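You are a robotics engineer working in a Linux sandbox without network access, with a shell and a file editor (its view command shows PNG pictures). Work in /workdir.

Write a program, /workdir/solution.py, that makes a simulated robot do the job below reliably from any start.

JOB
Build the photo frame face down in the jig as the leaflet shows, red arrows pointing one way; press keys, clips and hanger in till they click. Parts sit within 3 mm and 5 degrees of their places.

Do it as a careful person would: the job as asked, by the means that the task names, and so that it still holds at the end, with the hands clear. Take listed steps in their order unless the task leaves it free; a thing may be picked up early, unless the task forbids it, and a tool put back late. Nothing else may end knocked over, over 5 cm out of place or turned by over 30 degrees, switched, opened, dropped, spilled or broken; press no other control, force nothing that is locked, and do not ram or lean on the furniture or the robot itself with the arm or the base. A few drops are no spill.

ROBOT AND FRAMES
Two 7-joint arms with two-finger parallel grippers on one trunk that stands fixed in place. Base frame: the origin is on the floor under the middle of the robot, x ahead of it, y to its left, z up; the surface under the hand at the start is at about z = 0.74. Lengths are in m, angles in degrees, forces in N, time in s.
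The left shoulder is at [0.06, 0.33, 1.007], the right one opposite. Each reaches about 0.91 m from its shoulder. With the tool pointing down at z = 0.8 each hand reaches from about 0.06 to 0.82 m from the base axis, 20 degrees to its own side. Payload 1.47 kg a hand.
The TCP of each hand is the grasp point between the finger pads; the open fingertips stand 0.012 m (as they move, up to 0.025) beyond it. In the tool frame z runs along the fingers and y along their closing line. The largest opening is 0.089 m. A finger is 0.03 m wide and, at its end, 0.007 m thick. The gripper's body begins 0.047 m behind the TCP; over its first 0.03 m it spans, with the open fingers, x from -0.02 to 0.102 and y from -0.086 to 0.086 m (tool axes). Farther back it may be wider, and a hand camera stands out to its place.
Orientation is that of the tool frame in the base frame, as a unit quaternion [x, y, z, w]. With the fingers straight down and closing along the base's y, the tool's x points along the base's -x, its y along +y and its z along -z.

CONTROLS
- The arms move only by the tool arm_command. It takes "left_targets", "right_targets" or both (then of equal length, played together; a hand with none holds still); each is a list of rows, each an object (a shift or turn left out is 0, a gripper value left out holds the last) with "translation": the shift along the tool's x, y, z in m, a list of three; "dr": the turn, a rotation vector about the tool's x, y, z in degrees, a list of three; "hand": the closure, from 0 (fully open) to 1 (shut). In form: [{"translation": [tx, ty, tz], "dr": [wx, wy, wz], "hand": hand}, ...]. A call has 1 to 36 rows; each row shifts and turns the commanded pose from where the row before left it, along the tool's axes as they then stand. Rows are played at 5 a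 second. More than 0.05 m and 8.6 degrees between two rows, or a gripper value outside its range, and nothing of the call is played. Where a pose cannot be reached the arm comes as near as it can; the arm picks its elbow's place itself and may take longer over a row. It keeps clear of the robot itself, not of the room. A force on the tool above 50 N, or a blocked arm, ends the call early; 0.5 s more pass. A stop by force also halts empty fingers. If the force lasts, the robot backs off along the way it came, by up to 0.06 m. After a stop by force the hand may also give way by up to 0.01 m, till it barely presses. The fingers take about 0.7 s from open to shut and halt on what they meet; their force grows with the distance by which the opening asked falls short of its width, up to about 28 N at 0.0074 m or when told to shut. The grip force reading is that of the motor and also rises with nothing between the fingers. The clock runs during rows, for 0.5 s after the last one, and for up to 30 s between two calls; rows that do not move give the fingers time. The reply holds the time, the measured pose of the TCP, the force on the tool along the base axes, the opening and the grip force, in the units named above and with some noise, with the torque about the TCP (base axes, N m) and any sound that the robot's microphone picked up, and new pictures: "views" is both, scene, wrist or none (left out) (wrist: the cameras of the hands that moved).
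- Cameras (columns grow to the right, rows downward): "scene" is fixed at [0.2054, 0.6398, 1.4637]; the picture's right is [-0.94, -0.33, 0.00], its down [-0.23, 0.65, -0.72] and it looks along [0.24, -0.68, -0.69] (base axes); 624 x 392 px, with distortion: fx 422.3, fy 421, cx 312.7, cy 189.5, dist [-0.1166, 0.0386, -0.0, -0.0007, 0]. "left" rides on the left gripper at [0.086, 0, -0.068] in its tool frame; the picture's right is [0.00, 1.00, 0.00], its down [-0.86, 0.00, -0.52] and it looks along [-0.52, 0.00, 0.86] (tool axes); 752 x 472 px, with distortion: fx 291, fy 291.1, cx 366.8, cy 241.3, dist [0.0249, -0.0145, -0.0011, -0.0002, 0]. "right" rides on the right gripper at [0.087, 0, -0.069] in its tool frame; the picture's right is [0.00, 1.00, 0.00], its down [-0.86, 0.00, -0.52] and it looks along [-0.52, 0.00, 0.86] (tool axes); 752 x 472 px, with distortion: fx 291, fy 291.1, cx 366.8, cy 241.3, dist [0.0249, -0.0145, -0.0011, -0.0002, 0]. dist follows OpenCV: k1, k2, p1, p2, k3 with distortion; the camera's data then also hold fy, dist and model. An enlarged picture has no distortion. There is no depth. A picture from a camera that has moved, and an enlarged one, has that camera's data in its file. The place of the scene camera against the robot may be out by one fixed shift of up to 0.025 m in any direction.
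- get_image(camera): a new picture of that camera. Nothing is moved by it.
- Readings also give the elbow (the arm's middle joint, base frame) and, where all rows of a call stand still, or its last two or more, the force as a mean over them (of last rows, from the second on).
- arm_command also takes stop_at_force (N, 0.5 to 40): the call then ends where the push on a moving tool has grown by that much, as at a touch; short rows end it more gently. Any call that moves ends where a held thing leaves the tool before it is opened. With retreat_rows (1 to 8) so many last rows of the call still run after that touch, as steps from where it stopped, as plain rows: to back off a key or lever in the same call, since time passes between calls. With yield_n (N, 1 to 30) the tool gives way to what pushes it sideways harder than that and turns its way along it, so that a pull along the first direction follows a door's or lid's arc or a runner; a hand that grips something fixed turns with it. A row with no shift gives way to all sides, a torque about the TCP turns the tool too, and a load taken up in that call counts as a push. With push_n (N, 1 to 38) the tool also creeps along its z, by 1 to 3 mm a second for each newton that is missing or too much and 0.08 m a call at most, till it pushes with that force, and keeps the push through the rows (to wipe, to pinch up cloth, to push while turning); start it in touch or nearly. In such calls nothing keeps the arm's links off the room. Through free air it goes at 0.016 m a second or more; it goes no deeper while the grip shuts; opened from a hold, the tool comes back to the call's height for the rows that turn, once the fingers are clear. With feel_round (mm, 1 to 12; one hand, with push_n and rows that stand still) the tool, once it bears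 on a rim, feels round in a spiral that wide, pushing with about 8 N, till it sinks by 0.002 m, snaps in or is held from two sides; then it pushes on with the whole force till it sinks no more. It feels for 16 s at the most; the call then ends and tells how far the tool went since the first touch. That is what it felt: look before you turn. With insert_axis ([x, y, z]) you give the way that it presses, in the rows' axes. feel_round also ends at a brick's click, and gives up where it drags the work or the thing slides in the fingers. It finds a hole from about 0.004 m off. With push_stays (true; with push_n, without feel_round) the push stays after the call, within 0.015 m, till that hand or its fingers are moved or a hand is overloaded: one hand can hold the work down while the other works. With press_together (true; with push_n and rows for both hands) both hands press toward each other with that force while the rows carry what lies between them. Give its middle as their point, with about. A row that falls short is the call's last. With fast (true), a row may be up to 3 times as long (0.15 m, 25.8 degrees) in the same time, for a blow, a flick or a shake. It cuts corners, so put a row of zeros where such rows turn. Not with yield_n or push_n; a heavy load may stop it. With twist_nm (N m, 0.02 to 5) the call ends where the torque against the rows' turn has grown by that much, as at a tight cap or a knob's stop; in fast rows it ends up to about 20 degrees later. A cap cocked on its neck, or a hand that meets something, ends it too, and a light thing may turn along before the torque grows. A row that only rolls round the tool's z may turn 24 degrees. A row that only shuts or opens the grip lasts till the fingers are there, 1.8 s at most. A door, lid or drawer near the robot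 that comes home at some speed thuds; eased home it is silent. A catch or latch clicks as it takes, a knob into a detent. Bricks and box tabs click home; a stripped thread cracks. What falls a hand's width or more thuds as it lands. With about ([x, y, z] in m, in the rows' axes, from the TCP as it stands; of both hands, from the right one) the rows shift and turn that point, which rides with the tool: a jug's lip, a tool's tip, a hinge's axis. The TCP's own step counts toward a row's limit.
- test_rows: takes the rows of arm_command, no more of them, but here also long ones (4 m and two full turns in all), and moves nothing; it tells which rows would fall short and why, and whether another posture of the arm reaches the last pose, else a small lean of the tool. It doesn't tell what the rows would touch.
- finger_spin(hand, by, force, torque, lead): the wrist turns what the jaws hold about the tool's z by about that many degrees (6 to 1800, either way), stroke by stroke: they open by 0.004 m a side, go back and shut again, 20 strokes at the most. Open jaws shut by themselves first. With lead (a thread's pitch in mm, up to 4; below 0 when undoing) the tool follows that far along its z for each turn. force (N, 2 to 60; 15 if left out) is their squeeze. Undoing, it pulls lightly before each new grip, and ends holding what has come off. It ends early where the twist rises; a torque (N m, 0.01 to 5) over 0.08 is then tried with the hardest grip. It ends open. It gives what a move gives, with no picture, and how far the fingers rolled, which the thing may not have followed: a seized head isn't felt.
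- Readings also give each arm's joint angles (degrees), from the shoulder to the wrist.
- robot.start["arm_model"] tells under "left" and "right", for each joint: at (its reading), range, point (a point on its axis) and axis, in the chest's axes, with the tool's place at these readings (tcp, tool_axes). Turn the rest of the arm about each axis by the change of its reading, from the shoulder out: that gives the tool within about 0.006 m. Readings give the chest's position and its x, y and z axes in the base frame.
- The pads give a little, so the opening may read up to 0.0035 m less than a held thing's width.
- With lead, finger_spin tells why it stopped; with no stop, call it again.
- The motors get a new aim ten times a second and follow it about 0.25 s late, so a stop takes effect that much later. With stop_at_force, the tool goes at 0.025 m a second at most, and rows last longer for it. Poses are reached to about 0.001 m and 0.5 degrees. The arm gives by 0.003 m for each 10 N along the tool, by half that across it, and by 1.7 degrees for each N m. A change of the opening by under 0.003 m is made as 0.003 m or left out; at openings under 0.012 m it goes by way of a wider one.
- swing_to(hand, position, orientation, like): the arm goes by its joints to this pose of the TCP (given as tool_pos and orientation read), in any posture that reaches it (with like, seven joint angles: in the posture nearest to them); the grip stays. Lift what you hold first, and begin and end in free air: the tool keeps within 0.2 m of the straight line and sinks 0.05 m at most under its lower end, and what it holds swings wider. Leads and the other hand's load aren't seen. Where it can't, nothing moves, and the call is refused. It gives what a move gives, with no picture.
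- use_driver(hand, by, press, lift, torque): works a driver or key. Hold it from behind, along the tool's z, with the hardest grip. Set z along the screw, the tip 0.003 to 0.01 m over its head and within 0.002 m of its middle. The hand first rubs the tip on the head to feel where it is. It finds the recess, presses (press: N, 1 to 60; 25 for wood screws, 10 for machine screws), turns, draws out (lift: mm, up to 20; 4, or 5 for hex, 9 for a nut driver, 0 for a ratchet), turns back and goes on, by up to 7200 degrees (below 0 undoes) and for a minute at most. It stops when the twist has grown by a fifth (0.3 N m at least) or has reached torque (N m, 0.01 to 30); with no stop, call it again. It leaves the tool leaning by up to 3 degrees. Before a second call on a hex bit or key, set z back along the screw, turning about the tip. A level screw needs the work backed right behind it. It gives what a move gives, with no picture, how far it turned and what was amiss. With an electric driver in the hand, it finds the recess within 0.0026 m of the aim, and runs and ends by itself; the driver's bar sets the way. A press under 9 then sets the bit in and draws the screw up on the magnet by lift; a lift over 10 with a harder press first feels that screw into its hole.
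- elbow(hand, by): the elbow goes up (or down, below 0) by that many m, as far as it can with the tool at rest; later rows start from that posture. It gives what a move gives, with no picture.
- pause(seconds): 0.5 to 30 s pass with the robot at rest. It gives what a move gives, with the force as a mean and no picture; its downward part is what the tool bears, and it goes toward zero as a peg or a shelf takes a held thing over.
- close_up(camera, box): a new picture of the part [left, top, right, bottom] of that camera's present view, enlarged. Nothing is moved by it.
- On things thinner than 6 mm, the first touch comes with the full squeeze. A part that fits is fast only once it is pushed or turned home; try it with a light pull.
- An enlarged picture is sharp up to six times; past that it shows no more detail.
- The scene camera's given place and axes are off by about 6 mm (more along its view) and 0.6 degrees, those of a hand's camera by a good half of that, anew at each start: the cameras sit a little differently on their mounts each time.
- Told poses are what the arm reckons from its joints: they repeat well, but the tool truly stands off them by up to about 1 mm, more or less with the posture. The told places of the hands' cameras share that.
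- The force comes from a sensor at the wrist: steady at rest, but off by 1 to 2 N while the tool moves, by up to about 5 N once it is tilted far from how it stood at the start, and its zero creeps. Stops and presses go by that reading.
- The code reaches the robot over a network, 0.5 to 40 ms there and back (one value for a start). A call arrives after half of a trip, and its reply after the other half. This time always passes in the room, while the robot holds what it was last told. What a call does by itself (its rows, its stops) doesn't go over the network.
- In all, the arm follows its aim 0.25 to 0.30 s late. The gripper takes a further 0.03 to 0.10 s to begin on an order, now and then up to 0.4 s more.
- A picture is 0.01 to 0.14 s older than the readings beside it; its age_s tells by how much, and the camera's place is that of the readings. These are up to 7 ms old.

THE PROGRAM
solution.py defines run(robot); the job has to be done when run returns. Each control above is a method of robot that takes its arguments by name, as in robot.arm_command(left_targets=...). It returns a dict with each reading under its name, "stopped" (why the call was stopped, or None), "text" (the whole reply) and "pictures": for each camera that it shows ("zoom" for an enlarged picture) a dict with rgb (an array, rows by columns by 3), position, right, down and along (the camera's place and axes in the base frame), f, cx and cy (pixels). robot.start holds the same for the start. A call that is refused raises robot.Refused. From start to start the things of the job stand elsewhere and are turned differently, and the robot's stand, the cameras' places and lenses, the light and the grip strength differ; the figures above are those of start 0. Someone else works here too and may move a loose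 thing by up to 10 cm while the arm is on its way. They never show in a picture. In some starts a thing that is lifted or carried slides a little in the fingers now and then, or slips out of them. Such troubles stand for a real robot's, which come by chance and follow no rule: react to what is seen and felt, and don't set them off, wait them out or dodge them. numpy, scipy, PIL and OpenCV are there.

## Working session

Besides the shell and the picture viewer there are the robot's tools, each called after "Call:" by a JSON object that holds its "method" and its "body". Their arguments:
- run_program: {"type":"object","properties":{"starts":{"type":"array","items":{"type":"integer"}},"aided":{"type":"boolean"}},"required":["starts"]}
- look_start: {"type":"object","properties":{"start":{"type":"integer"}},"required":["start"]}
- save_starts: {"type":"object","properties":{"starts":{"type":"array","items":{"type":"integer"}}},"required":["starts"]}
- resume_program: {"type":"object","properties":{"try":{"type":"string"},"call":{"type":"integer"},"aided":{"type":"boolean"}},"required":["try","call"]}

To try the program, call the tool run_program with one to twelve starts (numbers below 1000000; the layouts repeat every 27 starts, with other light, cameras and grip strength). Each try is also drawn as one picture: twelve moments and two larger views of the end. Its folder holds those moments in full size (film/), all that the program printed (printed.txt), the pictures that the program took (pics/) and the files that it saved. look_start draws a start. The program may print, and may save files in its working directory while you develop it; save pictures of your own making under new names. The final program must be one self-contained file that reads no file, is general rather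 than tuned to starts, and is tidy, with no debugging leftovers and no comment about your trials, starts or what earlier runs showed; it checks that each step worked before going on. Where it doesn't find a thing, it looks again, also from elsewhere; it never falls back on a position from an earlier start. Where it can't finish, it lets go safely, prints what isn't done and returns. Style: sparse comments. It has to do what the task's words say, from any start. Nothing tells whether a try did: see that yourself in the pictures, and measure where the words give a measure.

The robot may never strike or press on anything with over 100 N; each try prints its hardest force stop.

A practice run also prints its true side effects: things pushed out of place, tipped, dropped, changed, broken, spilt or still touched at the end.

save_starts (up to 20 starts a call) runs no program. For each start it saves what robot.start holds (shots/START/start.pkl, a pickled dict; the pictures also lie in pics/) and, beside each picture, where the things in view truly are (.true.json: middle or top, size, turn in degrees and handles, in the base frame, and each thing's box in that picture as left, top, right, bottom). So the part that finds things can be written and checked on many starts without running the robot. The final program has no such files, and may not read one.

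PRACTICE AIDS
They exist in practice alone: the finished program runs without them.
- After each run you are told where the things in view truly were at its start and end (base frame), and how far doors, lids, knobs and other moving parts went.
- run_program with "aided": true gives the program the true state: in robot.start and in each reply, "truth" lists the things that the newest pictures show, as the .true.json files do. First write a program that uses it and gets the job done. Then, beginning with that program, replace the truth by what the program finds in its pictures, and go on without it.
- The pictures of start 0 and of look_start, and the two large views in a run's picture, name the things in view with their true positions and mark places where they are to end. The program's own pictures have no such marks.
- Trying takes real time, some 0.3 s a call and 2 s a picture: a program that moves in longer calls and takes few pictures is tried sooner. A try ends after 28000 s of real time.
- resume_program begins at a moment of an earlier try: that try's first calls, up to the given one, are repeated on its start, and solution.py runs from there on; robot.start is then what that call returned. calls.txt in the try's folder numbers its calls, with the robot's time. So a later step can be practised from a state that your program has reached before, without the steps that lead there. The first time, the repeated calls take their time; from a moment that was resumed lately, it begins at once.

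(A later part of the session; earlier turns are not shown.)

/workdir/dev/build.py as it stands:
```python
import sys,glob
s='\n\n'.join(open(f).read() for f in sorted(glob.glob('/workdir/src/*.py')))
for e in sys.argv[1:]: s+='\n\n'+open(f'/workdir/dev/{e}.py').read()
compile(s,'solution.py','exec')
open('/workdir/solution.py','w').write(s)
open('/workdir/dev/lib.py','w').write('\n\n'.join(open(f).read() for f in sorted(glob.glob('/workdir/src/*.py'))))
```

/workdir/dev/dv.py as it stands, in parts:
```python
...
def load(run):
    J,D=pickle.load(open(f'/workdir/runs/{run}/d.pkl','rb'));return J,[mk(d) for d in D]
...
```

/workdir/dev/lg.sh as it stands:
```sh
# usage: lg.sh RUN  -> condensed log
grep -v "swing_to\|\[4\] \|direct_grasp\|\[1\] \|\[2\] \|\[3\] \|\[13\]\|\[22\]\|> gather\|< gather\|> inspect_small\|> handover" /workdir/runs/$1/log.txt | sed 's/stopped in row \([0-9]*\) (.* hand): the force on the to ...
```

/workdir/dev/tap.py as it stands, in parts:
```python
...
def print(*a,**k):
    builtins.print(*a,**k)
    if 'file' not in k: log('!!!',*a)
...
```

```bash
cd /workdir && sed -n 465,520p runs/055_start321/calls.txt | tr '\n' ';'; echo; sed -n 630,665p runs/055_start321/calls.txt | tr '\n' ';'; echo
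```

```text
465 799.1 s close_up;466 800.5 s arm_command;467 801.2 s arm_command;468 802.0 s arm_command;469 804.9 s arm_command;470 805.7 s arm_command;471 806.4 s arm_command;472 808.0 s arm_command;473 809.7 s arm_command;474 810.8 s arm_command;475 812.1 s arm_command;476 818.0 s arm_command;477 820.2 s arm_command;478 821.4 s arm_command;479 825.5 s arm_command;480 826.9 s arm_command;481 827.9 s arm_command;482 829.4 s arm_command;483 830.7 s arm_command;484 831.8 s pause;485 831.8 s close_up;486 839.7 s arm_command;487 840.7 s arm_command;488 841.7 s pause;489 841.7 s close_up;490 849.6 s arm_command;491 853.1 s arm_command;492 854.1 s pause;493 854.1 s close_up;494 860.8 s arm_command;495 861.8 s pause;496 861.8 s close_up;497 863.2 s arm_command;498 864.2 s pause;499 864.2 s close_up;500 865.8 s arm_command;501 866.6 s arm_command;502 867.3 s arm_command;503 868.1 s arm_command;504 868.8 s arm_command;505 871.8 s arm_command;506 873.3 s arm_command;507 876.9 s arm_command;508 878.4 s arm_command;509 881.0 s arm_command;510 882.0 s pause;511 888.6 s arm_command;512 889.6 s pause;513 889.6 s close_up;514 891.0 s arm_command;515 892.0 s pause;516 892.1 s close_up;517 893.5 s arm_command;518 894.2 s arm_command;519 895.0 s arm_command;520 895.7 s arm_command;
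630 1087.1 s arm_command;631 1087.8 s arm_command;632 1089.4 s arm_command;633 1090.6 s arm_command;634 1091.5 s arm_command;635 1092.9 s arm_command;636 1094.3 s arm_command;637 1095.3 s pause;638 1095.3 s close_up;639 1099.5 s arm_command;640 1100.5 s pause;641 1100.5 s close_up;642 1108.5 s arm_command;643 1111.0 s arm_command;644 1112.0 s pause;645 1112.0 s close_up;646 1122.0 s arm_command;647 1124.5 s arm_command;648 1125.5 s pause;649 1125.5 s close_up;650 1126.9 s arm_command;651 1128.0 s pause;652 1128.0 s close_up;653 1129.7 s arm_command;654 1130.5 s arm_command;655 1131.2 s arm_command;656 1132.0 s arm_command;657 1134.9 s arm_command;658 1136.9 s arm_command;659 1140.4 s arm_command;660 1142.0 s arm_command;661 1148.0 s arm_command;662 1149.0 s pause;663 1155.0 s arm_command;664 1156.0 s pause;665 1156.0 s close_up;
```

```bash
cd /workdir
python3 dev/build.py && md5sum solution.py && python3 dev/build.py tap
```

```text
1e8ccc3044d4247e4b28ac40687451a2  solution.py
```

Call:
{"method": "run_program", "body": {"starts": [321]}}

```text
start 321: the program ran to its end; ended at 2247 s after 1311 calls; force stops 0; side effects: none; picture: runs/056_start321/film.png
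truly, at the start (base frame, m): short frame rail middle [0.455, 0.105, 0.759], turned 0.0 degrees; long frame rail middle [0.503, 0.013, 0.759], turned -170.0 degrees; short frame rail middle [0.522, 0.184, 0.759], turned -176.0 degrees; long frame rail middle [0.585, 0.272, 0.759], turned 175.0 degrees; small glass pane middle [0.53, -0.347, 0.775], turned 0.0 degrees; mounted photo middle [0.4, -0.347, 0.775], turned 0.0 degrees; photo back middle [0.47, -0.502, 0.776], turned -90.0 degrees; bow tie key middle [0.25, 0.014, 0.745], turned -102.0 degrees; back clip middle [0.241, -0.484, 0.745], turned 88.0 degrees; bow tie key middle [0.337, 0.227, 0.755], turned 178.0 degrees; back clip middle [0.256, -0.023, 0.745], turned -19.0 degrees; bow tie key middle [0.295, 0.014, 0.755], turned 97.0 degrees; back clip middle [0.308, -0.555, 0.754], turned 91.0 degrees; bow tie key middle [0.349, 0.191, 0.755], turned -40.0 degrees; back clip middle [0.285, -0.46, 0.754], turned 60.0 degrees; toothed brass hanger middle [0.582, -0.473, 0.754], turned -69.0 degrees
truly, at the end (base frame, m): short frame rail middle [0.534, -0.132, 0.768], turned -90.0 degrees; long frame rail middle [0.445, -0.196, 0.768], turned -180.0 degrees; short frame rail middle [0.356, -0.132, 0.768], turned 90.0 degrees; long frame rail middle [0.444, -0.068, 0.768], turned 0.0 degrees; small glass pane middle [0.444, -0.133, 0.771], turned -90.0 degrees; mounted photo middle [0.445, -0.132, 0.773], turned -90.0 degrees; photo back middle [0.444, -0.132, 0.776], turned -90.0 degrees; bow tie key middle [0.352, -0.065, 0.772], turned -89.0 degrees; back clip middle [0.524, -0.132, 0.78], turned -90.0 degrees; bow tie key middle [0.353, -0.199, 0.772], turned 1.0 degrees; back clip middle [0.445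, -0.186, 0.78], turned 180.0 degrees; bow tie key middle [0.537, -0.199, 0.772], turned 90.0 degrees; back clip middle [0.366, -0.132, 0.78], turned 90.0 degrees; bow tie key middle [0.536, -0.065, 0.772], turned -179.0 degrees; back clip middle [0.444, -0.078, 0.78], turned 0.0 degrees; toothed brass hanger middle [0.494, -0.132, 0.779], turned -90.0 degrees
Looking again: the key was the wrong way up.
Looking again: the fingers did not close on the key.
The frame is built.
calls 1311 pics 183 t 2247 cpu 101 real 2315
```

```bash
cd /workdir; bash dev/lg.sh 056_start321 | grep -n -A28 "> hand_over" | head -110
cat > solution.py <<'E'
def run(robot):
    print(robot.start["text"])
E
```

```text
116:> hand_over #462 <G right w15.8 0.71 z[0. -1. -0.] in[18. 0. 21.95]> <G left w15.8 1.47 z[0. 0. -1.] in[6. 0. 26.34]> T[480. -129. 845.]
117- fit96 key [v80 v81] 0.96 [0.61 0.31 0.35] [-0.37 -2. 0.14] 
118- # 476 l [3.5] [478.1 -112.3 866.7] [-0.1, 0.3, -0.6] 0.0208 
119- shut 0.0161 [-0.4 0.7 -0.7]
120-> put_small #482 left T[-92. 67. 24.]
121- fit97 marks [v82 v83] 0.94 [-0.78 -0.58 -0.46] [0.02 0.03 0.05] 
122- fit104 key [v84] 0.77 [0.09 -0.04 0.03] [0.06 -0.85 -0.01] 
123- wiggle [0.4 -0.5 -2.7] [0.3 0.9 -0.8]
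124- pecks key left 1 [-0.1 0. 12.1]
125- # 498 l [8] [349.2 -61.9 803. ] [-0.9, 1.5, 9.1] 0.0161 
126-< put_small True 0.6s
127-heights right [-0.09] lean 0
128-> draw_key #518 T[-92. 67. 24.]
129- fit105 marks [v85 v86] 0.92 [-0.87 -1.16 -0.42] [0.08 -0.02 -0.07] 
130- # 530 r [3.5] [352.7 -152.3 800.5] [0.5, 0.0, 0.2] 0.036 
131- shut 0.03 [0.4 0. 0.2]
132- fit112 marks [v87 v88] 0.98 [-0.48 -0.32 -0.48] [0.07 -0.02 0.2 ] 
133- # 542 r [12] [353.9 -152.2 808.8] [0.5, 0.0, -0.3] 0.03 
134- # 548 l [3.5] [366. -52.3 803.3] [0.3, 0.8, -0.4] 0.0161 
135- shut 0.01 [0.4 1.1 0. ]
136- # 553 r [10] [354. -152.4 801.1] [-0.5, 0.4, 8.0] 0.03 
137- > set_down #559 left
138- # 563 l [2.5] [383.2 55.6 780.1] [0.7, 0.8, -0.6] 0.01 STOP18
139- < inspect_small <key [-75. 175. 6.] up [-0. -0.01 -1. ] > 1.8s
140-!!! Looking again: the key was the wrong way up.
141-< handover_grasps [<G left w15.8 1.54 z[0. 0.01 1. ] in[6. 0. 26.28]> <G right w15.8 1.51 z[0. 0. -1.] in[6. 0. 26.34]> T[477. -130. 918.]] 0.6s
142-> pick #577 <key [-75. 175. 6.] up [-0. -0.01 -1. ] > <G left w15.8 1.54 z[0. 0.01 1. ] in[6. 0. 26.28]>
143- fit119 key [v92 v93] 0.95 [0.28 -0.78 0.57] [-1.04 -0.8 -0.15] 
144- # 587 l [3.5] [366.1 47.5 781.9] [0.2, 0.7, -0.2] 0.0208 
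--
147:> hand_over #590 <G left w15.8 1.54 z[0. 0.01 1. ] in[6. 0. 26.28]> <G right w15.8 1.51 z[0. 0. -1.] in[6. 0. 26.34]> T[477. -130. 918.]
148- fit120 key [v94 v95] 0.94 [-0.58 1.48 -0.21] [-0.14 -0.12 0.47] 
149- # 601 r [] [481.2 -181.4 926.2] [0.7, -0.5, 0.3] 0.0208 heard: thud|stopped in row 1 (left hand): the held thing left the tool
150- # 606 r [3.5] [481.6 -157.8 926.1] [0.6, -0.7, 0.4] 0.0208 
151- shut 0.0 [0.6 -0.5 0.4]
152-!!! Looking again: the fingers did not close on the key.
153- < inspect_small <key [-8. 10. 18.] up [-1. 0. -0.01] > 1.8s
154-> pick #637 <key [-8. 10. 18.] up [1. -0. -0.01] > <G right w9.7 1.42 z[-0.88 0. -0.48] in[6. 0. 22.31]>
155- fit121 key [v103 v104] 0.92 [0.26 -0.09 0.05] [0.14 -1.01 0.28] 
156- # 649 r [3.5] [434. -119.8 789.9] [0.6, 0.0, -0.2] 0.0149 
157- shut 0.01 [0.9 -0.2 -0.3]
158- # 653 r [12] [433.5 -119.4 798.5] [0.7, 0.1, -0.4] 0.01 
159-> set_down #654 right
160- # 657 r [2.5] [385.2 32.4 780. ] [0.3, 0.0, 0.6] 0.01 STOP18
161-< inspect_small <key [-68. 171. 8.] up [-0. 0.01 1. ] > 1.7s
162-> pick #671 <key [-68. 171. 8.] up [0. -0.01 1. ] > <G left w9.7 1.81 z[0. 0. -1.] in[5. 0. 24.99]>
163- fit129 key [v108 v109] 0.97 [-0.36 -0.75 -0.56] [-0.97 -2. 0.85] 
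164- # 684 l [3.5] [376.1 43.1 781.7] [0.4, 0.0, -0.2] 0.0149 
165- shut 0.01 [0.6 0.4 -0.5]
166- # 688 l [12] [375.7 42.2 789.8] [0.3, 0.3, -0.5] 0.01 
167-> put_small #689 left T[-92. 67. 24.]
168- fit130 marks [v110 v111] 0.96 [-0.07 0.03 -0.55] [0.04 -0.05 0.03] 
169- fit137 key [v112] 0.80 [0.52 0.08 0.1 ] [-0.47 3. -0.76] 
170- pecks key left 1 [-0. -0.1 6.4]
171- # 700 l [8] [351. -67.5 803.5] [1.4, 1.2, 8.4] 0.01 
172-< put_small True 0.5s
173-heights right [1.21] lean 0
174-> press_key #720 T[-92. 67. 24.]
175- push True [-0.2, -2.0, 14.0] [-1. -0.2 -1.1] [1.2 0. 0.1]
--
240:> hand_over #1045 <G right w3.4 0.61 z[-0.96 0. 0.27] in[18.12 0. 20.92]> <G left w4.9 1.93 z[0. 0. -1.] in[8. 0. 27.41]> T[472. -135. 849.]
241- fit180 clip [v150 v151] 0.88 [0.96 -0.44 0.18] [0.11 0.34 0.78] 
242- # 1060 l [3.5] [478.9 -111.6 864.1] [-0.1, -1.0, -1.3] 0.01 
243- shut 0.0048 [-0.3 -1. -0.8]
244-> put_small #1067 left T[0. -61. 30.]
245- fit181 marks [v152 v153] 0.72 [-0.63 -0.36 -0.45] [0.03 0.05 0.03] 
246- fit188 clip [v154] 0.75 [0.31 0. 0.05] [-0.01 0.46 -0. ] 
247- pecks clip left 1 [0. -0.5 1.8]
248- # 1084 l [30] [445.1 -184.6 804.7] [-1.7, -1.0, 31.3] 0.0048 heard: snap
249- push True [-1.7, -1.0, 31.3] [-0.4 0.5 -2.2] [1.6 -2.6 1.2]
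250-< put_small True 0.5s
251-< handover_grasps [<G right w3.4 0.82 z[0.99 0. 0.11] in[17.23 0. 21.19]> <G left w4.9 1.97 z[0. 0. -1.] in[4. 0. 27.41]> T[476. -134. 846.]] 1.1s
252-> pick #1088 <clip [-161. -328. 6.] up [-0.96 -0.07 -0.28] > <G right w3.4 0.82 z[0.99 0. 0.11] in[17.23 0. 21.19]>
253- fit189 clip [v155 v156] 0.91 [-0.4 -0.55 0.15] [-0.98 -0.8 0.34] 
254- # 1101 r [3.5] [277.8 -474.3 779.3] [0.7, 0.3, -0.7] 0.01 
255- shut 0.0032 [0.5 0.3 -0.4]
256- # 1105 r [12] [279.2 -474.8 788.8] [0.7, 0.3, -0.5] 0.0032 
257:> hand_over #1106 <G right w3.4 0.82 z[0.99 0. 0.11] in[17.23 0. 21.19]> <G left w4.9 1.97 z[0. 0. -1.] in[4. 0. 27.41]> T[476. -134. 846.]
258- fit197 clip [v157 v158] 0.86 [0.51 -0.4 0.09] [-1.99 -1.37 -0.86] 
259- # 1122 l [3.5] [478. -112.6 864.3] [-0.3, -0.1, -1.4] 0.0108 
260- shut 0.0053 [-0.3 -1.3 -0.7]
261-> put_small #1128 left T[0. 61. 30.]
262- fit198 marks [v159 v160] 0.99 [-1.15 -0.38 -0.66] [-0.01 0.06 -0.06] 
263- fit205 clip [v161] 0.83 [0.27 -0.02 -0.11] [-0.04 1.33 -0.57] 
264- pecks clip left 1 [0.1 0.2 1.4]
265- # 1143 l [30] [445.1 -68.8 804.6] [-1.0, 0.7, 31.1] 0.0048 heard: snap
266- push True [-1.0, 0.7, 31.1] [-0.4 -0.7 -2.2] [1.2 -2.4 0.3]
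267-< put_small True 0.5s
268-< handover_grasps [<G right w3.4 0.35 z[0.96 0. 0.29] in[18.12 0. 20.95]> <G left w4.9 1.92 z[0. 0. -1.] in[8. 0. 27.41]> T[488. -134. 848.]] 0.7s
269-> pick #1147 <clip [-205. -353. -4.] up [-0.96 -0.08 -0.28] > <G right w3.4 0.35 z[0.96 0. 0.29] in[18.12 0. 20.95]>
270- fit206 clip [v162 v163] 0.95 [-0.29 -0.36 0.03] [-0.29 -0.46 0.11] 
271- # 1160 r [3.5] [240.6 -505.8 766.8] [0.7, 0.2, -0.6] 0.01 
272- shut 0.0032 [0.6 0.3 -0.6]
273- # 1162 r [12] [241.3 -506.5 775.5] [0.6, 0.3, -0.7] 0.0032 
274:> hand_over #1163 <G right w3.4 0.35 z[0.96 0. 0.29] in[18.12 0. 20.95]> <G left w4.9 1.92 z[0. 0. -1.] in[8. 0. 27.41]> T[488. -134. 848.]
275- fit207 clip [v164 v165] 0.88 [0.52 -0.01 -0.04] [-0.53 -0.34 -0.57] 
276- # 1177 l [3.5] [480.3 -112.4 864.3] [0.0, -0.8, -1.1] 0.0108 
277- shut 0.0048 [-0.3 -0.7 -0.9]
278-> put_small #1184 left T[86. -0. 30.]
279- fit208 marks [v166 v167] 0.98 [-0.91 0.39 -0.77] [-0.04 0. 0.05] 
280- fit215 clip [v168] 0.70 [0.18 -0.02 0.13] [0.02 1.13 0. ] 
281- pecks clip left 1 [0.2 0. 1.9]
282- push True [-0.9, 0.2, 23.6] [-0.5 0.3 -1.3] [1.4 -1.9 1.3]
283-< put_small True 0.4s
284-< handover_grasps [<G right w3.4 0.64 z[0.96 0. 0.28] in[18.12 0. 20.93]> <G left w4.9 1.97 z[0. 0. -1.] in[4. 0. 27.41]> T[476. -134. 848.]] 0.2s
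285-> pick #1203 <clip [-137. -423. 6.] up [-0.96 -0.08 -0.28] > <G right w3.4 0.64 z[0.96 0. 0.28] in[18.12 0. 20.93]>
286- fit220 clip [v169 v170] 0.96 [0.2 -0.11 -0.25] [-0.9 -0.84 0.26] 
287- # 1218 r [3.5] [309.2 -575.3 776.4] [0.9, 0.3, -0.6] 0.01 
288- shut 0.0032 [0.8 0. -0.6]
289- # 1220 r [12] [309.7 -575.3 785.8] [0.6, 0.1, -0.8] 0.0032 
```

Call:
{"method": "resume_program", "body": {"try": "055_start321", "call": 483}}

```text
start 321: the program ran to its end; ended at 831 s after 0 calls; force stops 0; side effects: none; picture: runs/057_start321/film.png
truly, at the start (base frame, m): short frame rail middle [0.455, 0.105, 0.759], turned 0.0 degrees; long frame rail middle [0.503, 0.013, 0.759], turned -170.0 degrees; short frame rail middle [0.522, 0.184, 0.759], turned -176.0 degrees; long frame rail middle [0.585, 0.272, 0.759], turned 175.0 degrees; small glass pane middle [0.53, -0.347, 0.775], turned 0.0 degrees; mounted photo middle [0.4, -0.347, 0.775], turned 0.0 degrees; photo back middle [0.47, -0.502, 0.776], turned -90.0 degrees; bow tie key middle [0.25, 0.014, 0.745], turned -102.0 degrees; back clip middle [0.241, -0.484, 0.745], turned 88.0 degrees; bow tie key middle [0.337, 0.227, 0.755], turned 178.0 degrees; back clip middle [0.256, -0.023, 0.745], turned -19.0 degrees; bow tie key middle [0.295, 0.014, 0.755], turned 97.0 degrees; back clip middle [0.308, -0.555, 0.754], turned 91.0 degrees; bow tie key middle [0.349, 0.191, 0.755], turned -40.0 degrees; back clip middle [0.285, -0.46, 0.754], turned 60.0 degrees; toothed brass hanger middle [0.582, -0.473, 0.754], turned -69.0 degrees
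truly, at the end (base frame, m): short frame rail middle [0.535, -0.132, 0.768], turned -90.0 degrees; long frame rail middle [0.445, -0.196, 0.768], turned -180.0 degrees; short frame rail middle [0.356, -0.133, 0.768], turned 90.0 degrees; long frame rail middle [0.445, -0.068, 0.768], turned 0.0 degrees; small glass pane middle [0.53, -0.347, 0.775], turned 0.0 degrees; mounted photo middle [0.4, -0.347, 0.775], turned 0.0 degrees; photo back middle [0.47, -0.502, 0.776], turned -90.0 degrees; bow tie key middle [0.372, 0.044, 0.754], turned 1.0 degrees; bow tie key middle [0.353, -0.2, 0.773], turned 0.0 degrees; back clip middle [0.256, -0.023, 0.745], turned -19.0 degrees; bow tie key middle [0.537, -0.065, 0.773], turned -179.0 degrees; toothed brass hanger middle [0.582, -0.473, 0.754], turned -69.0 degrees; joining jig middle [0.446, -0.132, 0.76], turned -90.0 degrees; photo frame job board middle [0.43, -0.132, 0.757], turned -90.0 degrees; leaflet middle [0.731, -0.071, 0.873], turned -88.0 degrees
time: 830.7
left_tool_pos: [0.3004, 0.4992, 1.0213]
left_orientation: [0.866, -0.5, -0.003, -0.001]
left_wrist_force: [0.1, 0.5, -0.7]
left_wrist_torque: [-0.07, 0.04, -0.02]
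left_finger_gap: 0.006
left_grasp_force: 0.1
left_joint angles: [-36.1, -36.7, 1.0, 140.3, 0.3, 76.5, -95.4]
left_elbow: [-0.047, 0.251, 1.2732]
right_tool_pos: [0.3775, -0.0259, 0.8464]
right_orientation: [0.671, 0.734, 0.073, -0.077]
right_wrist_force: [0.7, 0.1, 0.1]
right_wrist_torque: [-0.02, 0.09, -0.01]
right_finger_gap: 0.0883
right_grasp_force: 0.1
right_joint angles: [65.5, 1.4, -24.5, 139.6, 19.1, 33.2, -69.6]
right_elbow: [0.103, -0.2893, 1.2992]
right joints allow a turn about the tool's z of: [240.0, -100.0]
chest position: [-0.0, -0.0, 1.007]
chest axes: [[1.0, 0.0, -0.0001], [0.0, 1.0, 0.0], [0.0001, 0.0, 1.0]]
```

```bash
cd /workdir && cat solution.py && md5sum final_candidate_1.py; grep -rh "stops so far" runs/*/printed.txt runs/*/log.txt 2>/dev/null | head -3
```

```text
def run(robot):
    print(robot.start["text"])
1e8ccc3044d4247e4b28ac40687451a2  final_candidate_1.py
 # 921 l  [] [628.5 -82.7 812.9] [-0.6, -0.5, 1.6] 0.0049 stops so far: 1|stopped in row 1 (left hand): the arm was blocked
 # 922 l  [] [628.6 -82.7 812. ] [-0.6, -0.2, -0.3] 0.0109 stops so far: 1
 # 923 l  [] [627.2 -81.8 828. ] [-0.6, -0.3, -0.5] 0.0109 stops so far: 1
```

Call:
{"method": "resume_program", "body": {"try": "055_start321", "call": 637}}

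```text
start 321: the program ran to its end; ended at 1095 s after 0 calls; force stops 1, the hardest at 65 N; side effects: none; picture: runs/058_start321/film.png
truly, at the start (base frame, m): short frame rail middle [0.455, 0.105, 0.759], turned 0.0 degrees; long frame rail middle [0.503, 0.013, 0.759], turned -170.0 degrees; short frame rail middle [0.522, 0.184, 0.759], turned -176.0 degrees; long frame rail middle [0.585, 0.272, 0.759], turned 175.0 degrees; small glass pane middle [0.53, -0.347, 0.775], turned 0.0 degrees; mounted photo middle [0.4, -0.347, 0.775], turned 0.0 degrees; photo back middle [0.47, -0.502, 0.776], turned -90.0 degrees; bow tie key middle [0.25, 0.014, 0.745], turned -102.0 degrees; back clip middle [0.241, -0.484, 0.745], turned 88.0 degrees; bow tie key middle [0.337, 0.227, 0.755], turned 178.0 degrees; back clip middle [0.256, -0.023, 0.745], turned -19.0 degrees; bow tie key middle [0.295, 0.014, 0.755], turned 97.0 degrees; back clip middle [0.308, -0.555, 0.754], turned 91.0 degrees; bow tie key middle [0.349, 0.191, 0.755], turned -40.0 degrees; back clip middle [0.285, -0.46, 0.754], turned 60.0 degrees; toothed brass hanger middle [0.582, -0.473, 0.754], turned -69.0 degrees
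truly, at the end (base frame, m): short frame rail middle [0.535, -0.132, 0.768], turned -90.0 degrees; long frame rail middle [0.446, -0.196, 0.768], turned -180.0 degrees; short frame rail middle [0.356, -0.132, 0.768], turned 90.0 degrees; long frame rail middle [0.446, -0.068, 0.768], turned 0.0 degrees; mounted photo middle [0.4, -0.347, 0.775], turned 0.0 degrees; photo back middle [0.47, -0.502, 0.776], turned -90.0 degrees; bow tie key middle [0.375, 0.045, 0.755], turned 168.0 degrees; back clip middle [0.241, -0.484, 0.745], turned 88.0 degrees; back clip middle [0.256, -0.023, 0.745], turned -19.0 degrees; back clip middle [0.308, -0.555, 0.754], turned 91.0 degrees; back clip middle [0.285, -0.46, 0.754], turned 60.0 degrees; joining jig middle [0.445, -0.132, 0.76], turned -90.0 degrees; photo frame job board middle [0.43, -0.132, 0.757], turned -90.0 degrees; keepsake button middle [0.283, 0.388, 0.75], turned -90.0 degrees; peg holder middle [0.283, 0.448, 0.744], turned -90.0 degrees; keepsake plate middle [0.283, 0.488, 0.75], turned -90.0 degrees
time: 1095.3
left_tool_pos: [0.3243, 0.1056, 0.8486]
left_orientation: [0.885, -0.454, 0.095, 0.048]
left_wrist_force: [0.3, 0.4, 0.1]
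left_mean force: [0.35, 0.37, -0.04]
left_wrist_torque: [-0.05, 0.05, -0.03]
left_finger_gap: 0.0888
left_grasp_force: 0.2
left_joint angles: [37.6, -19.1, 2.2, 161.9, 8.6, 25.6, -21.9]
left_elbow: [0.0221, 0.3571, 1.301]
right_tool_pos: [0.3005, -0.5008, 1.0194]
right_orientation: [0.867, 0.498, 0.0, -0.002]
right_wrist_force: [0.6, 0.1, -0.1]
right_mean force: [0.58, 0.01, -0.01]
right_wrist_torque: [-0.02, 0.06, -0.04]
right_finger_gap: 0.036
right_grasp_force: 0.1
right_joint angles: [3.2, -42.7, -28.8, 139.5, -19.2, 80.2, -75.1]
right_elbow: [-0.103, -0.3649, 1.2529]
chest position: [-0.0, -0.0, 1.007]
chest axes: [[1.0, 0.0, 0.0], [0.0, 1.0, 0.0], [0.0, 0.0, 1.0]]
stops so far: 1, the hardest at 65 N
```

```bash
cd /workdir; python3 - <<'E'
L=[l.split() for l in open('runs/055_start321/calls.txt')]
t=[float(l[1]) for l in L]
print(' '.join(f"{L[i][0]}{L[i][3][0]}:{t[i]-t[i-1]:.1f}" for i in range(498,640)))
E
ls runs/055_start321/pics | grep png | sort -n | awk -F_ '$1>500 && $1<710{printf "%s ",$1}'; echo; sed -n 2209,2372p solution.py 2>/dev/null; sed -n 2209,2372p final_candidate_1.py
```

```text
499c:0.0 500a:1.6 501a:0.8 502a:0.7 503a:0.8 504a:0.7 505a:3.0 506a:1.5 507a:3.6 508a:1.5 509a:2.6 510p:1.0 511a:6.6 512p:1.0 513c:0.0 514a:1.4 515p:1.0 516c:0.1 517a:1.4 518a:0.7 519a:0.8 520a:0.7 521a:0.8 522a:2.9 523a:0.8 524a:0.7 525a:1.6 526a:1.3 527a:1.0 528a:1.3 529a:3.0 530a:5.0 531p:1.0 532c:0.0 533a:1.4 534p:1.0 535c:0.0 536c:0.4 537a:1.6 538a:0.7 539a:0.8 540a:0.8 541a:0.7 542a:2.2 543a:6.9 544a:2.7 545a:1.3 546a:1.6 547a:1.3 548a:1.0 549a:1.1 550a:4.1 551a:4.4 552a:2.3 553a:0.7 554a:3.7 555a:1.3 556a:1.0 557a:1.1 558a:1.2 559a:1.5 560a:3.9 561a:1.3 562a:1.0 563a:1.1 564a:5.0 565p:1.0 566c:0.0 567a:1.4 568p:1.0 569c:0.1 570a:1.5 571a:2.9 572a:0.8 573a:1.5 574a:2.5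 575s:4.3 576a:1.1 577p:1.0 578c:0.0 579a:1.4 580p:1.0 581c:0.0 582a:4.3 583a:1.1 584a:0.8 585a:0.7 586a:0.8 587a:0.7 588a:3.0 589a:0.7 590a:0.8 591a:1.5 592a:1.4 593a:1.3 594a:5.3 595a:2.4 596a:1.3 597a:1.4 598a:0.9 599a:1.4 600a:5.8 601a:2.0 602a:1.1 603a:4.2 604a:1.6 605a:0.9 606a:1.4 607a:1.7 608p:1.0 609c:0.0 610a:7.9 611a:1.7 612p:1.0 613c:0.1 614a:7.9 615a:3.4 616p:1.0 617c:0.0 618a:7.1 619p:1.0 620c:0.1 621a:1.3 622p:1.1 623c:0.0 624a:1.6 625a:0.7 626a:0.8 627a:0.7 628a:0.8 629a:2.9 630a:0.8 631a:0.7 632a:1.6 633a:1.2 634a:0.9 635a:1.4 636a:1.4 637p:1.0 638c:0.0 639a:4.2 640p:1.0
509 512 533 537 541 544 547 562 565 581 584 585 617 620 629 632 661 665 669 673 676 691 694 698 702 705 
    def dab(self, arm, T, depth):
        """Come down on the pose T till something is met, at most depth under it; gives the sideways drift."""
        above = raised(T, 0.003)
        arm.follow([raised(arm.aim, max(above[2, 3] - arm.aim[2, 3], 0)), above], step=0.01)
        arm.settle(above, 0.0003)
        start = arm.T
        arm.touch(-EZ * (0.003 + depth), 4, 0.0007)
        arm.check_hold()
        return (arm.T - start)[:2, 3]

    def peck(self, arm, T, entry):
        """Set the part down again and again, each time where its hole most likely is; tells whether it went in."""
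        spots = np.array(list(itertools.product(np.arange(-15, 16) * 0.0002, repeat=2)))
        sight = (T @ arm.in_hand - arm.T @ arm.true_mount)[:3, 3]
        mouth, centre, drift, misses = raised(T, entry), np.zeros(2), np.zeros(2), np.zeros((0, 3))

        def caught(at_spots):
            return np.exp(-(cdist(spots, at_spots) / 0.0009) ** 4)

        def sunk():
            return mouth[2, 3] - arm.T[2, 3] > SUNK[arm.held]
        if arm.held is HANGER:
            drift = self.dab(arm, shifted(mouth, -self.J[:3, 0] * 0.005), 0.005) / 2
            mouth[2, 3] = arm.T[2, 3]
        for _ in range(PECKS[arm.held]):
            odds = (1 + (norm(spots) / 0.001) ** 2) ** -2 * np.prod(1 - 0.8 * caught(misses[:, :2] - centre), 1)
            spot = centre + spots[np.argmax(odds @ caught(spots))]
            drift = (drift + self.dab(arm, shifted(mouth, [*spot - drift, 0]), entry + 0.005)) / 2
            misses = np.vstack([misses, (arm.T - mouth)[:3, 3]])
            if not sunk():
                arm.wiggle(0.0014, 1.5)
                arm.touch(-EZ * (entry + 0.005), 4, 0.0007)
            if sunk():
                return True
            # The hole lies where the camera's line of sight meets the height that was felt.
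            centre = sight[:2] / sight[2] * (misses[:, 2].max() + 0.0003)
        return False

    def put_small(self, arm, place):
        kind, clicks = arm.held, arm.clicks
        T = self.sight_place(arm, place, BACK_MARKS if kind is HANGER else FRAME_EDGES, ENTRY[kind] + 0.02)
        if self.peck(arm, T, ENTRY[kind]):
            if kind is KEY:
                arm.push(8, 4)
                arm.push(1, 5)
                self.pending = functools.partial(self.feel_key, place, clicks)
            elif arm.push_home(clicks):
                self.pending = lambda: True
        if self.pending:
            self.let_go(arm)
        else:
            arm.withdraw(EZ * 0.016)
        self.rise(arm)
        if kind is KEY and not self.pending:
            # Only a key's lower end slips readily into the slot.
            self.located = False
            self.reject_key(arm)
        return bool(self.pending)

    def touch_poses(self, points, gap=0.0, sides=None):
        """An arm, and its poses, all turned alike, that set its fingertips on the points (in the jig's frame)."""
        for lean, arm in itertools.product((0, 8, 16, 24), self.arms_for(apply(self.J, points[0]))):
            places = apply(self.jig_by[arm], points)
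            outward = heading(places[0] - arm.shoulder)
            for side in sorted(sides or [outward], key=lambda a: abs(wrap(a - outward))):
                poses = [on_edge(P, side, lean, gap) for P in places]
                if arm.posture_for([raised(T, dz) for T in poses for dz in (0.04, -0.01)]) is not None:
                    self.use(arm)
                    return arm, poses
        raise NoWay("no arm reaches a place on the frame")

    def feel_down(self, arm, T, gap=0.0):
        arm.travel(arm.aloft(T, EZ, gap), [T], gap)
        arm.follow([raised(T, 0.012)], gap, still=2)
        arm.settle(raised(T, 0.012), 0.0007)
        arm.touch(-EZ * 0.025, 2, 0.0008)

    def feel_heights(self, points, gap=0.0, sides=None):
        """How much higher than expected the work stands at each further point, measured from the first."""
        arm, poses = self.touch_poses(points, gap, sides)
        heights = []
        for T in poses:
            self.feel_down(arm, T, gap)
            arm.push(3, 4)
            heights.append(arm.T[2, 3] - T[2, 3])
            arm.withdraw(EZ * 0.012)
            self.rise(arm)
        return np.array(heights[1:]) - heights[0]

    def feel_key(self, place, clicks):
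        """A key's ends look alike. The right way up it rests on its catch; the wrong way up it sinks flush."""
        top = np.array([*place[:2, 3], RIM])
        proud, = self.feel_heights([top - EX * 0.034 * np.sign(top[0]), top])
        if self.active.clicks > clicks:
            return True
        if proud < 0.0005:
            return self.draw_key(place)
        self.unpressed[name_of(place)] = place
        return True

    def press_key(self, place):
        clicks = self.active.clicks
        arm, (T,) = self.touch_poses([[*place[:2, 3], RIM]])
        for _ in range(2):
            if arm.clicks == clicks:
                self.feel_down(arm, T)
                if arm.push_home(clicks):
                    del self.unpressed[name_of(place)]
                arm.withdraw(EZ * 0.016)
                self.rise(arm)
        if arm.clicks == clicks:
            del self.unpressed[name_of(place)], self.home[name_of(place)]
            self.pending = functools.partial(self.draw_key, place)
            raise Failed("the key does not click")

    def draw_key(self, place):
        """One hand raises the short rail and the key on it; the other takes the key by the half that stands out."""
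        drawer = self.arms[int(place[1, 3] < 0)]
        holder, out, lift = drawer.other, place[:3, 0] * np.sign(place[1, 0]) * drawer.side, 0.008
        middle = np.array([place[0, 3], 0.02 * holder.side, RIM - 0.0068])
        hold = on_edge(middle, 90 * holder.side, -32, 0.03)
        for lean in (-0.1, -4, -8):
            draw = on_edge(np.array([*place[:2, 3], RIM + 0.0012]) + out * 0.033, heading(out), lean, KEY.size[1])
            if drawer.posture_for([self.J @ draw, raised(self.J @ draw, 0.04)]) is not None:
                break
        lift -= 0.00025 * lean
        self.use(holder)
        self.close_in(holder, self.sight_jig(holder, hold, middle, 0.036, span=0.12) @ hold)
        self.shut_on(holder, SHORT_RAIL, 0.03)
        self.J, down = self.jig_by[drawer], holder.aim
        J = self.sight_jig(drawer, draw, place[:3, 3], 0.016)
        try:
            holder.touch(EZ * lift, 12, 0.0005)
            self.close_in(drawer, J @ draw)
            for _ in range(2):
                drawer.set_gap(0, 4)
                if drawer.gap < 0.005:
                    drawer.set_gap(0.016)
                    holder.touch(EZ * 0.004, 12, 0.0005)
            self.last_seen, self.pending = apply(J, place[:3, 3]), None
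            self.shut_on(drawer, KEY, KEY.size[1])
            self.pending = functools.partial(self.draw_key, place)
        finally:
            holder.touch(raised(down, -0.003)[:3, 3] - holder.aim[:3, 3], 10, 0.0005)
        drawer.held, drawer.in_hand = KEY, inv(draw) @ raised(place, lift)
        drawer.follow([raised(drawer.aim, 0.007)], step=0.001)
        drawer.check_hold()
        self.pending = None
        self.rise(drawer)
        holder.ease()
        self.let_go(holder)
        self.rise(holder)
        self.reject_key(drawer)

    def reject_key(self, arm):
        """Lay the held key down, and remember it as lying upside down."""
        self.set_down(arm)
        self.inverted_key = self.last_seen
        self.inspect_small(self.last_seen, KEY.shade)
        raise Failed("the key was the wrong way up")

    # ---- glass, photo and back

    def plan_pinch(self, part, place):
```

```bash
cd /workdir && python3 - <<'E'
from PIL import Image, ImageDraw
import json
ns=[585,617,620,629,632,661,669,673,676,691,694,698]
m=Image.new('RGB',(4*470,3*295))
for i,n in enumerate(ns):
    f=f'runs/055_start321/pics/{n}_zoom.png'
    im=Image.open(f).convert('RGB'); im.thumbnail((470,295)); ImageDraw.Draw(im).text((4,4),str(n),fill=(255,255,0))
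    m.paste(im,((i%4)*470,(i//4)*295)); d=json.load(open(f[:-4]+'.json')); print(n,d['position'],d['along'])
m.save('/tmp/k321.png')
E
grep -n "class Arm" final_candidate_1.py; awk '/def play\(/,/def calibrate/' final_candidate_1.py | head -230
```

```text
585 [0.4118, -0.1221, 0.8995] [-0.3683, 0.3667, -0.8543]
617 [0.3538, -0.2199, 0.8697] [0.0045, 0.8931, -0.4499]
620 [0.3545, -0.2616, 0.8436] [0.0049, 0.8927, -0.4504]
629 [0.4629, -0.026, 0.9142] [-0.3645, -0.3654, -0.8565]
632 [0.4274, 0.0094, 0.904] [-0.3645, -0.3656, -0.8565]
661 [0.3672, 0.0383, 0.9341] [-0.2667, -0.1886, -0.9452]
669 [0.3682, 0.1405, 0.9036] [0.0267, -0.5469, -0.8368]
673 [0.3902, 0.0217, 0.9159] [-0.3396, 0.383, -0.8591]
676 [0.4233, -0.016, 0.9061] [-0.34, 0.3829, -0.8589]
691 [0.3649, 0.0487, 0.935] [-0.1891, 0.2638, -0.9458]
694 [0.271, 0.045, 0.902] [0.5563, 0.007, -0.831]
698 [0.3721, 0.1482, 0.9017] [0.334, -0.6329, -0.6985]
548:class Arm:
    def play(self, poses, gaps=None, bearing=False, **options):
        """One row for each pose; tells why the arm stopped. A tool that is bearing on something lags its aim."""
        rows = []
        for i, T in enumerate(poses):
            step = inv(poses[i - 1] if i else self.aim) @ T
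            rows.append({"translation": step[:3, 3].tolist(), "dr": np.degrees(logm(step)).tolist()})
            if gaps is not None:
                rows[-1]["hand"] = closure(gaps[i])
        try:
            reply = self.robot.arm_command(**{self.name + "_targets": rows}, **options)
        except self.robot.Refused as refusal:
            raise NoWay(f"{self.name} arm refused: {refusal}") from refusal
        self.share(reply)
        self.aim, stopped = poses[-1], reply["stopped"]
        if stopped or not bearing:
            if stopped or "push_n" in options or norm(self.T[:3, 3] - self.aim[:3, 3]) > 0.004:
                self.aim = pose(self.aim[:3, :3], self.T[:3, 3])
            if angle(self.T, self.aim) > 1.2:
                self.aim = pose(self.T[:3, :3], self.aim[:3, 3])
        if stopped and "left the tool" in stopped:
            self.rest()
            self.check_hold()
            done = self.nearest(poses)
            return self.play(poses[done:], gaps and gaps[done:], bearing, **options)
        return stopped

    def nearest(self, poses):
        return int(np.argmin([norm(T[:3, 3] - self.T[:3, 3]) + angle(T, self.T) * MM for T in poses]))

    def check_hold(self):
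        if self.held is not None and self.gap < 0.0009:
            raise Failed(f"the {self.held.name} slipped out")

    def follow(self, path, gap=None, step=0.03, degrees=7.5, still=0):
        poses = subdivide([self.aim] + list(path), step, degrees)
        poses = [between(self.aim, poses[0], 0.4)] + poses[:-1] + [between(([self.aim] + poses)[-2], poses[-1], 0.7)]
        poses += [path[-1]] * (1 + still)
        for i in range(0, len(poses), 36):
            part = poses[i:i + 36]
            stopped = self.play(part, None if gap is None else [gap] * len(part))
            if stopped:
                raise Failed(f"{self.name} arm stopped: {stopped}")
            if norm(self.T[:3, 3] - part[-1][:3, 3]) > 0.012:
                self.play(subdivide([self.aim] + poses[self.nearest(poses)::-1][:12], step, degrees)[:36])
                raise NoWay(f"{self.name} arm fell short of {part[-1][:3, 3].round(3)}")

    def settle(self, T, tolerance=0.0004, tries=4):
        """Take out what the joints' friction leaves between the tool and the pose T."""
        for i in range(tries):
            miss = T[:3, 3] - self.T[:3, 3]
            if norm(miss) < tolerance and angle(T, self.T) < 0.35:
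                return
            R = self.aim[:3, :3] if angle(T, self.T) < 0.35 else T[:3, :3] @ self.T[:3, :3].T @ self.aim[:3, :3]
            self.play([pose(R, self.aim[:3, 3] + miss * (1 if norm(miss) > 0.0015 else 0.6))])

    def set_gap(self, gap, rows=3):
        self.play([self.aim] * rows, [gap] * rows)

    def rest(self, seconds=0.5):
        self.share(self.robot.pause(seconds=seconds))

    def touch(self, way, force, step=0.001):
        """Go along the vector way until the push has grown by force; tells whether it has."""
        poses = subdivide([self.aim, shifted(self.aim, way)], max(step, norm(way) / 36), 8)
        return bool(self.play(poses, bearing=True, stop_at_force=force))

    def ease(self):
        """Take the load off the tool by aiming it where it is."""
        if norm(self.T[:3, 3] - self.aim[:3, 3]) > 0.0008:
            self.play(subdivide([self.aim, pose(self.aim[:3, :3], self.T[:3, 3])], 0.005, 8), bearing=True)

    def wiggle(self, radius, twist=0.0):
        """From a touch, spiral under a light push, so that what rests on an edge slides off it."""
        start, tips = self.aim, apply(self.aim, EZ * fingertip(self.gap))
        spiral = arc(radius, span=(0, 1080), count=31) * np.linspace(0.4, 1, 31)[:, None]
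        poses = [turned(shifted(start, [x, y, -0.003]), turn(EZ, twist * np.sin(0.9 * i)), tips)
                 for i, (x, y) in enumerate(spiral)]
        self.play(poses + [raised(start, -0.003)], bearing=True)
        self.ease()

    def push(self, force, rows):
        # Under load the arm gives away from its shoulder; the slanted aim makes up for that.
        way = unit(0.34 * unit((self.shoulder - self.T[:3, 3]) * [1, 1, 0]) - EZ)
        self.play([self.aim] * rows, bearing=force > 1, push_n=force, insert_axis=(way @ self.aim[:3, :3]).tolist())

    def push_home(self, clicks):
        """From a touch, push down harder and harder till more clicks than those are heard; then ease off."""
        for force in (13, 22, 30, 38):
            if self.clicks == clicks:
                self.push(force, 6)
        self.push(1, 10)
        return self.clicks > clicks

    def withdraw(self, way):
        """Leave a contact; only in free air does the reading tell where the arm is aimed."""
        self.play(subdivide([self.aim, shifted(self.aim, way)], 0.008, 8))
        self.aim = pose(self.aim[:3, :3], self.T[:3, 3])

    def routes(self, A, B):
        top = max(A[2, 3], B[2, 3])
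        for extra_roll in (0, 360):
            yield sweep(A, B, extra_roll)
        for lift, inward in ((0.0, 0), (0.05, 0), (0.06, 0.08), (0.14, 0), (0.14, 0.12)):
            ends = [shifted(T, [-inward * (T[0, 3] > 0.42), 0, top + lift - T[2, 3]]) for T in (A, B)]
            for extra_roll in (0, 360):
                yield [A] + sweep(*ends, extra_roll) + [B]

    def travel(self, T, then=(), gap=None, step=0.04):
        """Go through free air to T, arriving in a posture from which the poses in then can follow."""
        onward = [T] + list(then)
        best = self.posture_for(onward)
        if best is None:
            raise NoWay(f"{self.name} arm cannot reach {T[:3, 3].round(3)}")
        wide = max(self.gap, gap or 0)
        at_ends = min(self.air.distance(apply(E, self.outline(wide)), 0.03).min() for E in (self.aim, T))
        spacing = min(0.015, at_ends - 0.002)
        fallback = None
        for route in self.routes(self.aim, T):
            q = self.rehearse(self.q, route)
            if q is None or self.rehearse(q, onward) is None or self.rehearse(self.q, route, wide, spacing) is None:
                continue
            if self.strain(q) < self.strain(best) + (0.3 if self.held is None else 0.8):
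                return self.follow(route[1:], gap, step)
            fallback = fallback or route
        if self.swing(T, best, wide, spacing):
            return self.follow([T], gap, step)
        if fallback is None:
            raise NoWay(f"{self.name} arm finds no way to {T[:3, 3].round(3)}")
        self.follow(fallback[1:], gap, step)

    def swing(self, T, goal, gap, spacing):
        """Change posture high above the bench and end above T."""
        for level, inward in ((0.88, 0), (0.95, 0), (0.95, 0.1), (1.05, 0.05), (1.12, 0.15)):
            A, B = [shifted(E, [-inward * (E[0, 3] > 0.42), 0, max(0, level - E[2, 3])]) for E in (self.aim, T)]
            qa, qb = self.rehearse(self.q, [self.aim, A], gap, spacing), self.rehearse(goal, [T, B], gap, spacing)
            if qa is None or qb is None:
                continue
            if all(self.clear(q, self.chain(q)[0], gap, 0.025) for q in np.linspace(qa, qb, 24)):
                self.follow([A])
                try:
                    reply = self.robot.swing_to(hand=self.name, position=B[:3, 3].tolist(), like=qb.tolist(),
                                                orientation=Rotation.from_matrix(B[:3, :3]).as_quat().tolist())
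                except self.robot.Refused:
                    continue
                self.share(reply)
                self.aim = B if norm(self.T[:3, 3] - B[:3, 3]) < 0.003 else self.T
                if reply["stopped"]:
                    raise Failed(f"{self.name} arm stopped: {reply['stopped']}")
                return True
        return False

    # ---- its camera

    def view_of(self, pic):
        """The camera's pose is reckoned from the last reading, as the moves are; so the arm has to be at rest."""
        return View(pic, self.T @ self.true_mount, self.T, self.gap)

    def blockers(self):
        """What may stand in this camera's way: the things on the bench, and the other arm."""
        other = self.other
        links = [P + np.array([[-0.85], [0.85]]) * radius for P, radius in zip(other.balls(other.q), self.RADII)]
        things = self.room.sunk("ground", 0.003)
        return things.put("hand", other.T, hand_blocks(other.gap)).put("links", np.eye(4), links)

    def hide_robot(self, view, grow=3):
        own = finger_blocks(self.gap) + [block((-30, 36), (-51, 51), (-50, -46))]
        view.blockers = self.blockers().put("own", view.tool, own)
        if self.held is not None:
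            view.blockers.put("held", view.tool @ self.in_hand, self.held.boxes)
        view.hide([apply(view.tool, P) for P in own], grow)
        return view.hide([apply(self.other.T, P) for P in hand_blocks(self.other.gap)], grow + view.f / 200)

    def look(self):
        return self.hide_robot(self.view_of(self.robot.get_image(camera=self.name)["pictures"][self.name]))

    def zoom(self, P, span, bare=False):
        """An enlarged picture, at least span metres high, round the point P."""
        d = apply(inv(self.T @ self.true_mount), P)
        size = np.array(self.lens["rgb"].shape[1::-1])
        times = np.clip(size[1] * d[2] ** 2 / (self.lens["f"] * span * norm(d)), 1.05, 6)
        half = size / times / 2
        middle = np.clip(d[:2] / d[2] * self.lens["f"] + [self.lens["cx"], self.lens["cy"]], half, size - half)
        box = [int(round(v)) for v in (*(middle - half), *(middle + half))]
        view = self.view_of(self.robot.close_up(camera=self.name, box=box)["pictures"]["zoom"])
        return view if bare else self.hide_robot(view)

    def eye_pose(self, P, sight, distance, camera_side, slant=20):
        """Tool pose whose camera sees P along sight, the fingers slant degrees off that line."""
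        sight = unit(sight)
        R = axes(np.cross(sight, turn(EZ, camera_side)[:, 0]), sight) @ turn(EY, slant)
        return pose(R, P - sight * distance - R @ self.true_mount[:3, 3])

    def vantage(self, P, sight, distance):
        """Bring the camera to where it sees P along sight; tells whether the arm got there."""
        poses = [self.eye_pose(P, sight, distance, side, slant) for slant in (12, 33) for side in range(5, 360, 30)]
        poses.sort(key=lambda T: angle(T, self.T) / 150 + 2 * T[2, 2])
        options = []
        for T in poses:
            q = self.posture_for([T]) if T[2, 2] < -0.6 and (distance < 0.2 or sight @ T[:3, 2] > 0.95) else None
            if q is not None and self.clear(q, T, OPEN, 0.015):
                options.append((self.strain(q) + angle(T, self.T) / 200 + T[2, 2], T))
                if len(options) == 4 or self.strain(q) < 0.1:
                    break
        for _, T in sorted(options, key=lambda option: option[0]):
            try:
                self.travel(T, gap=OPEN)
            except NoWay:
                continue
            self.rest()
            return True
        return False

    def calibrate(self):
```

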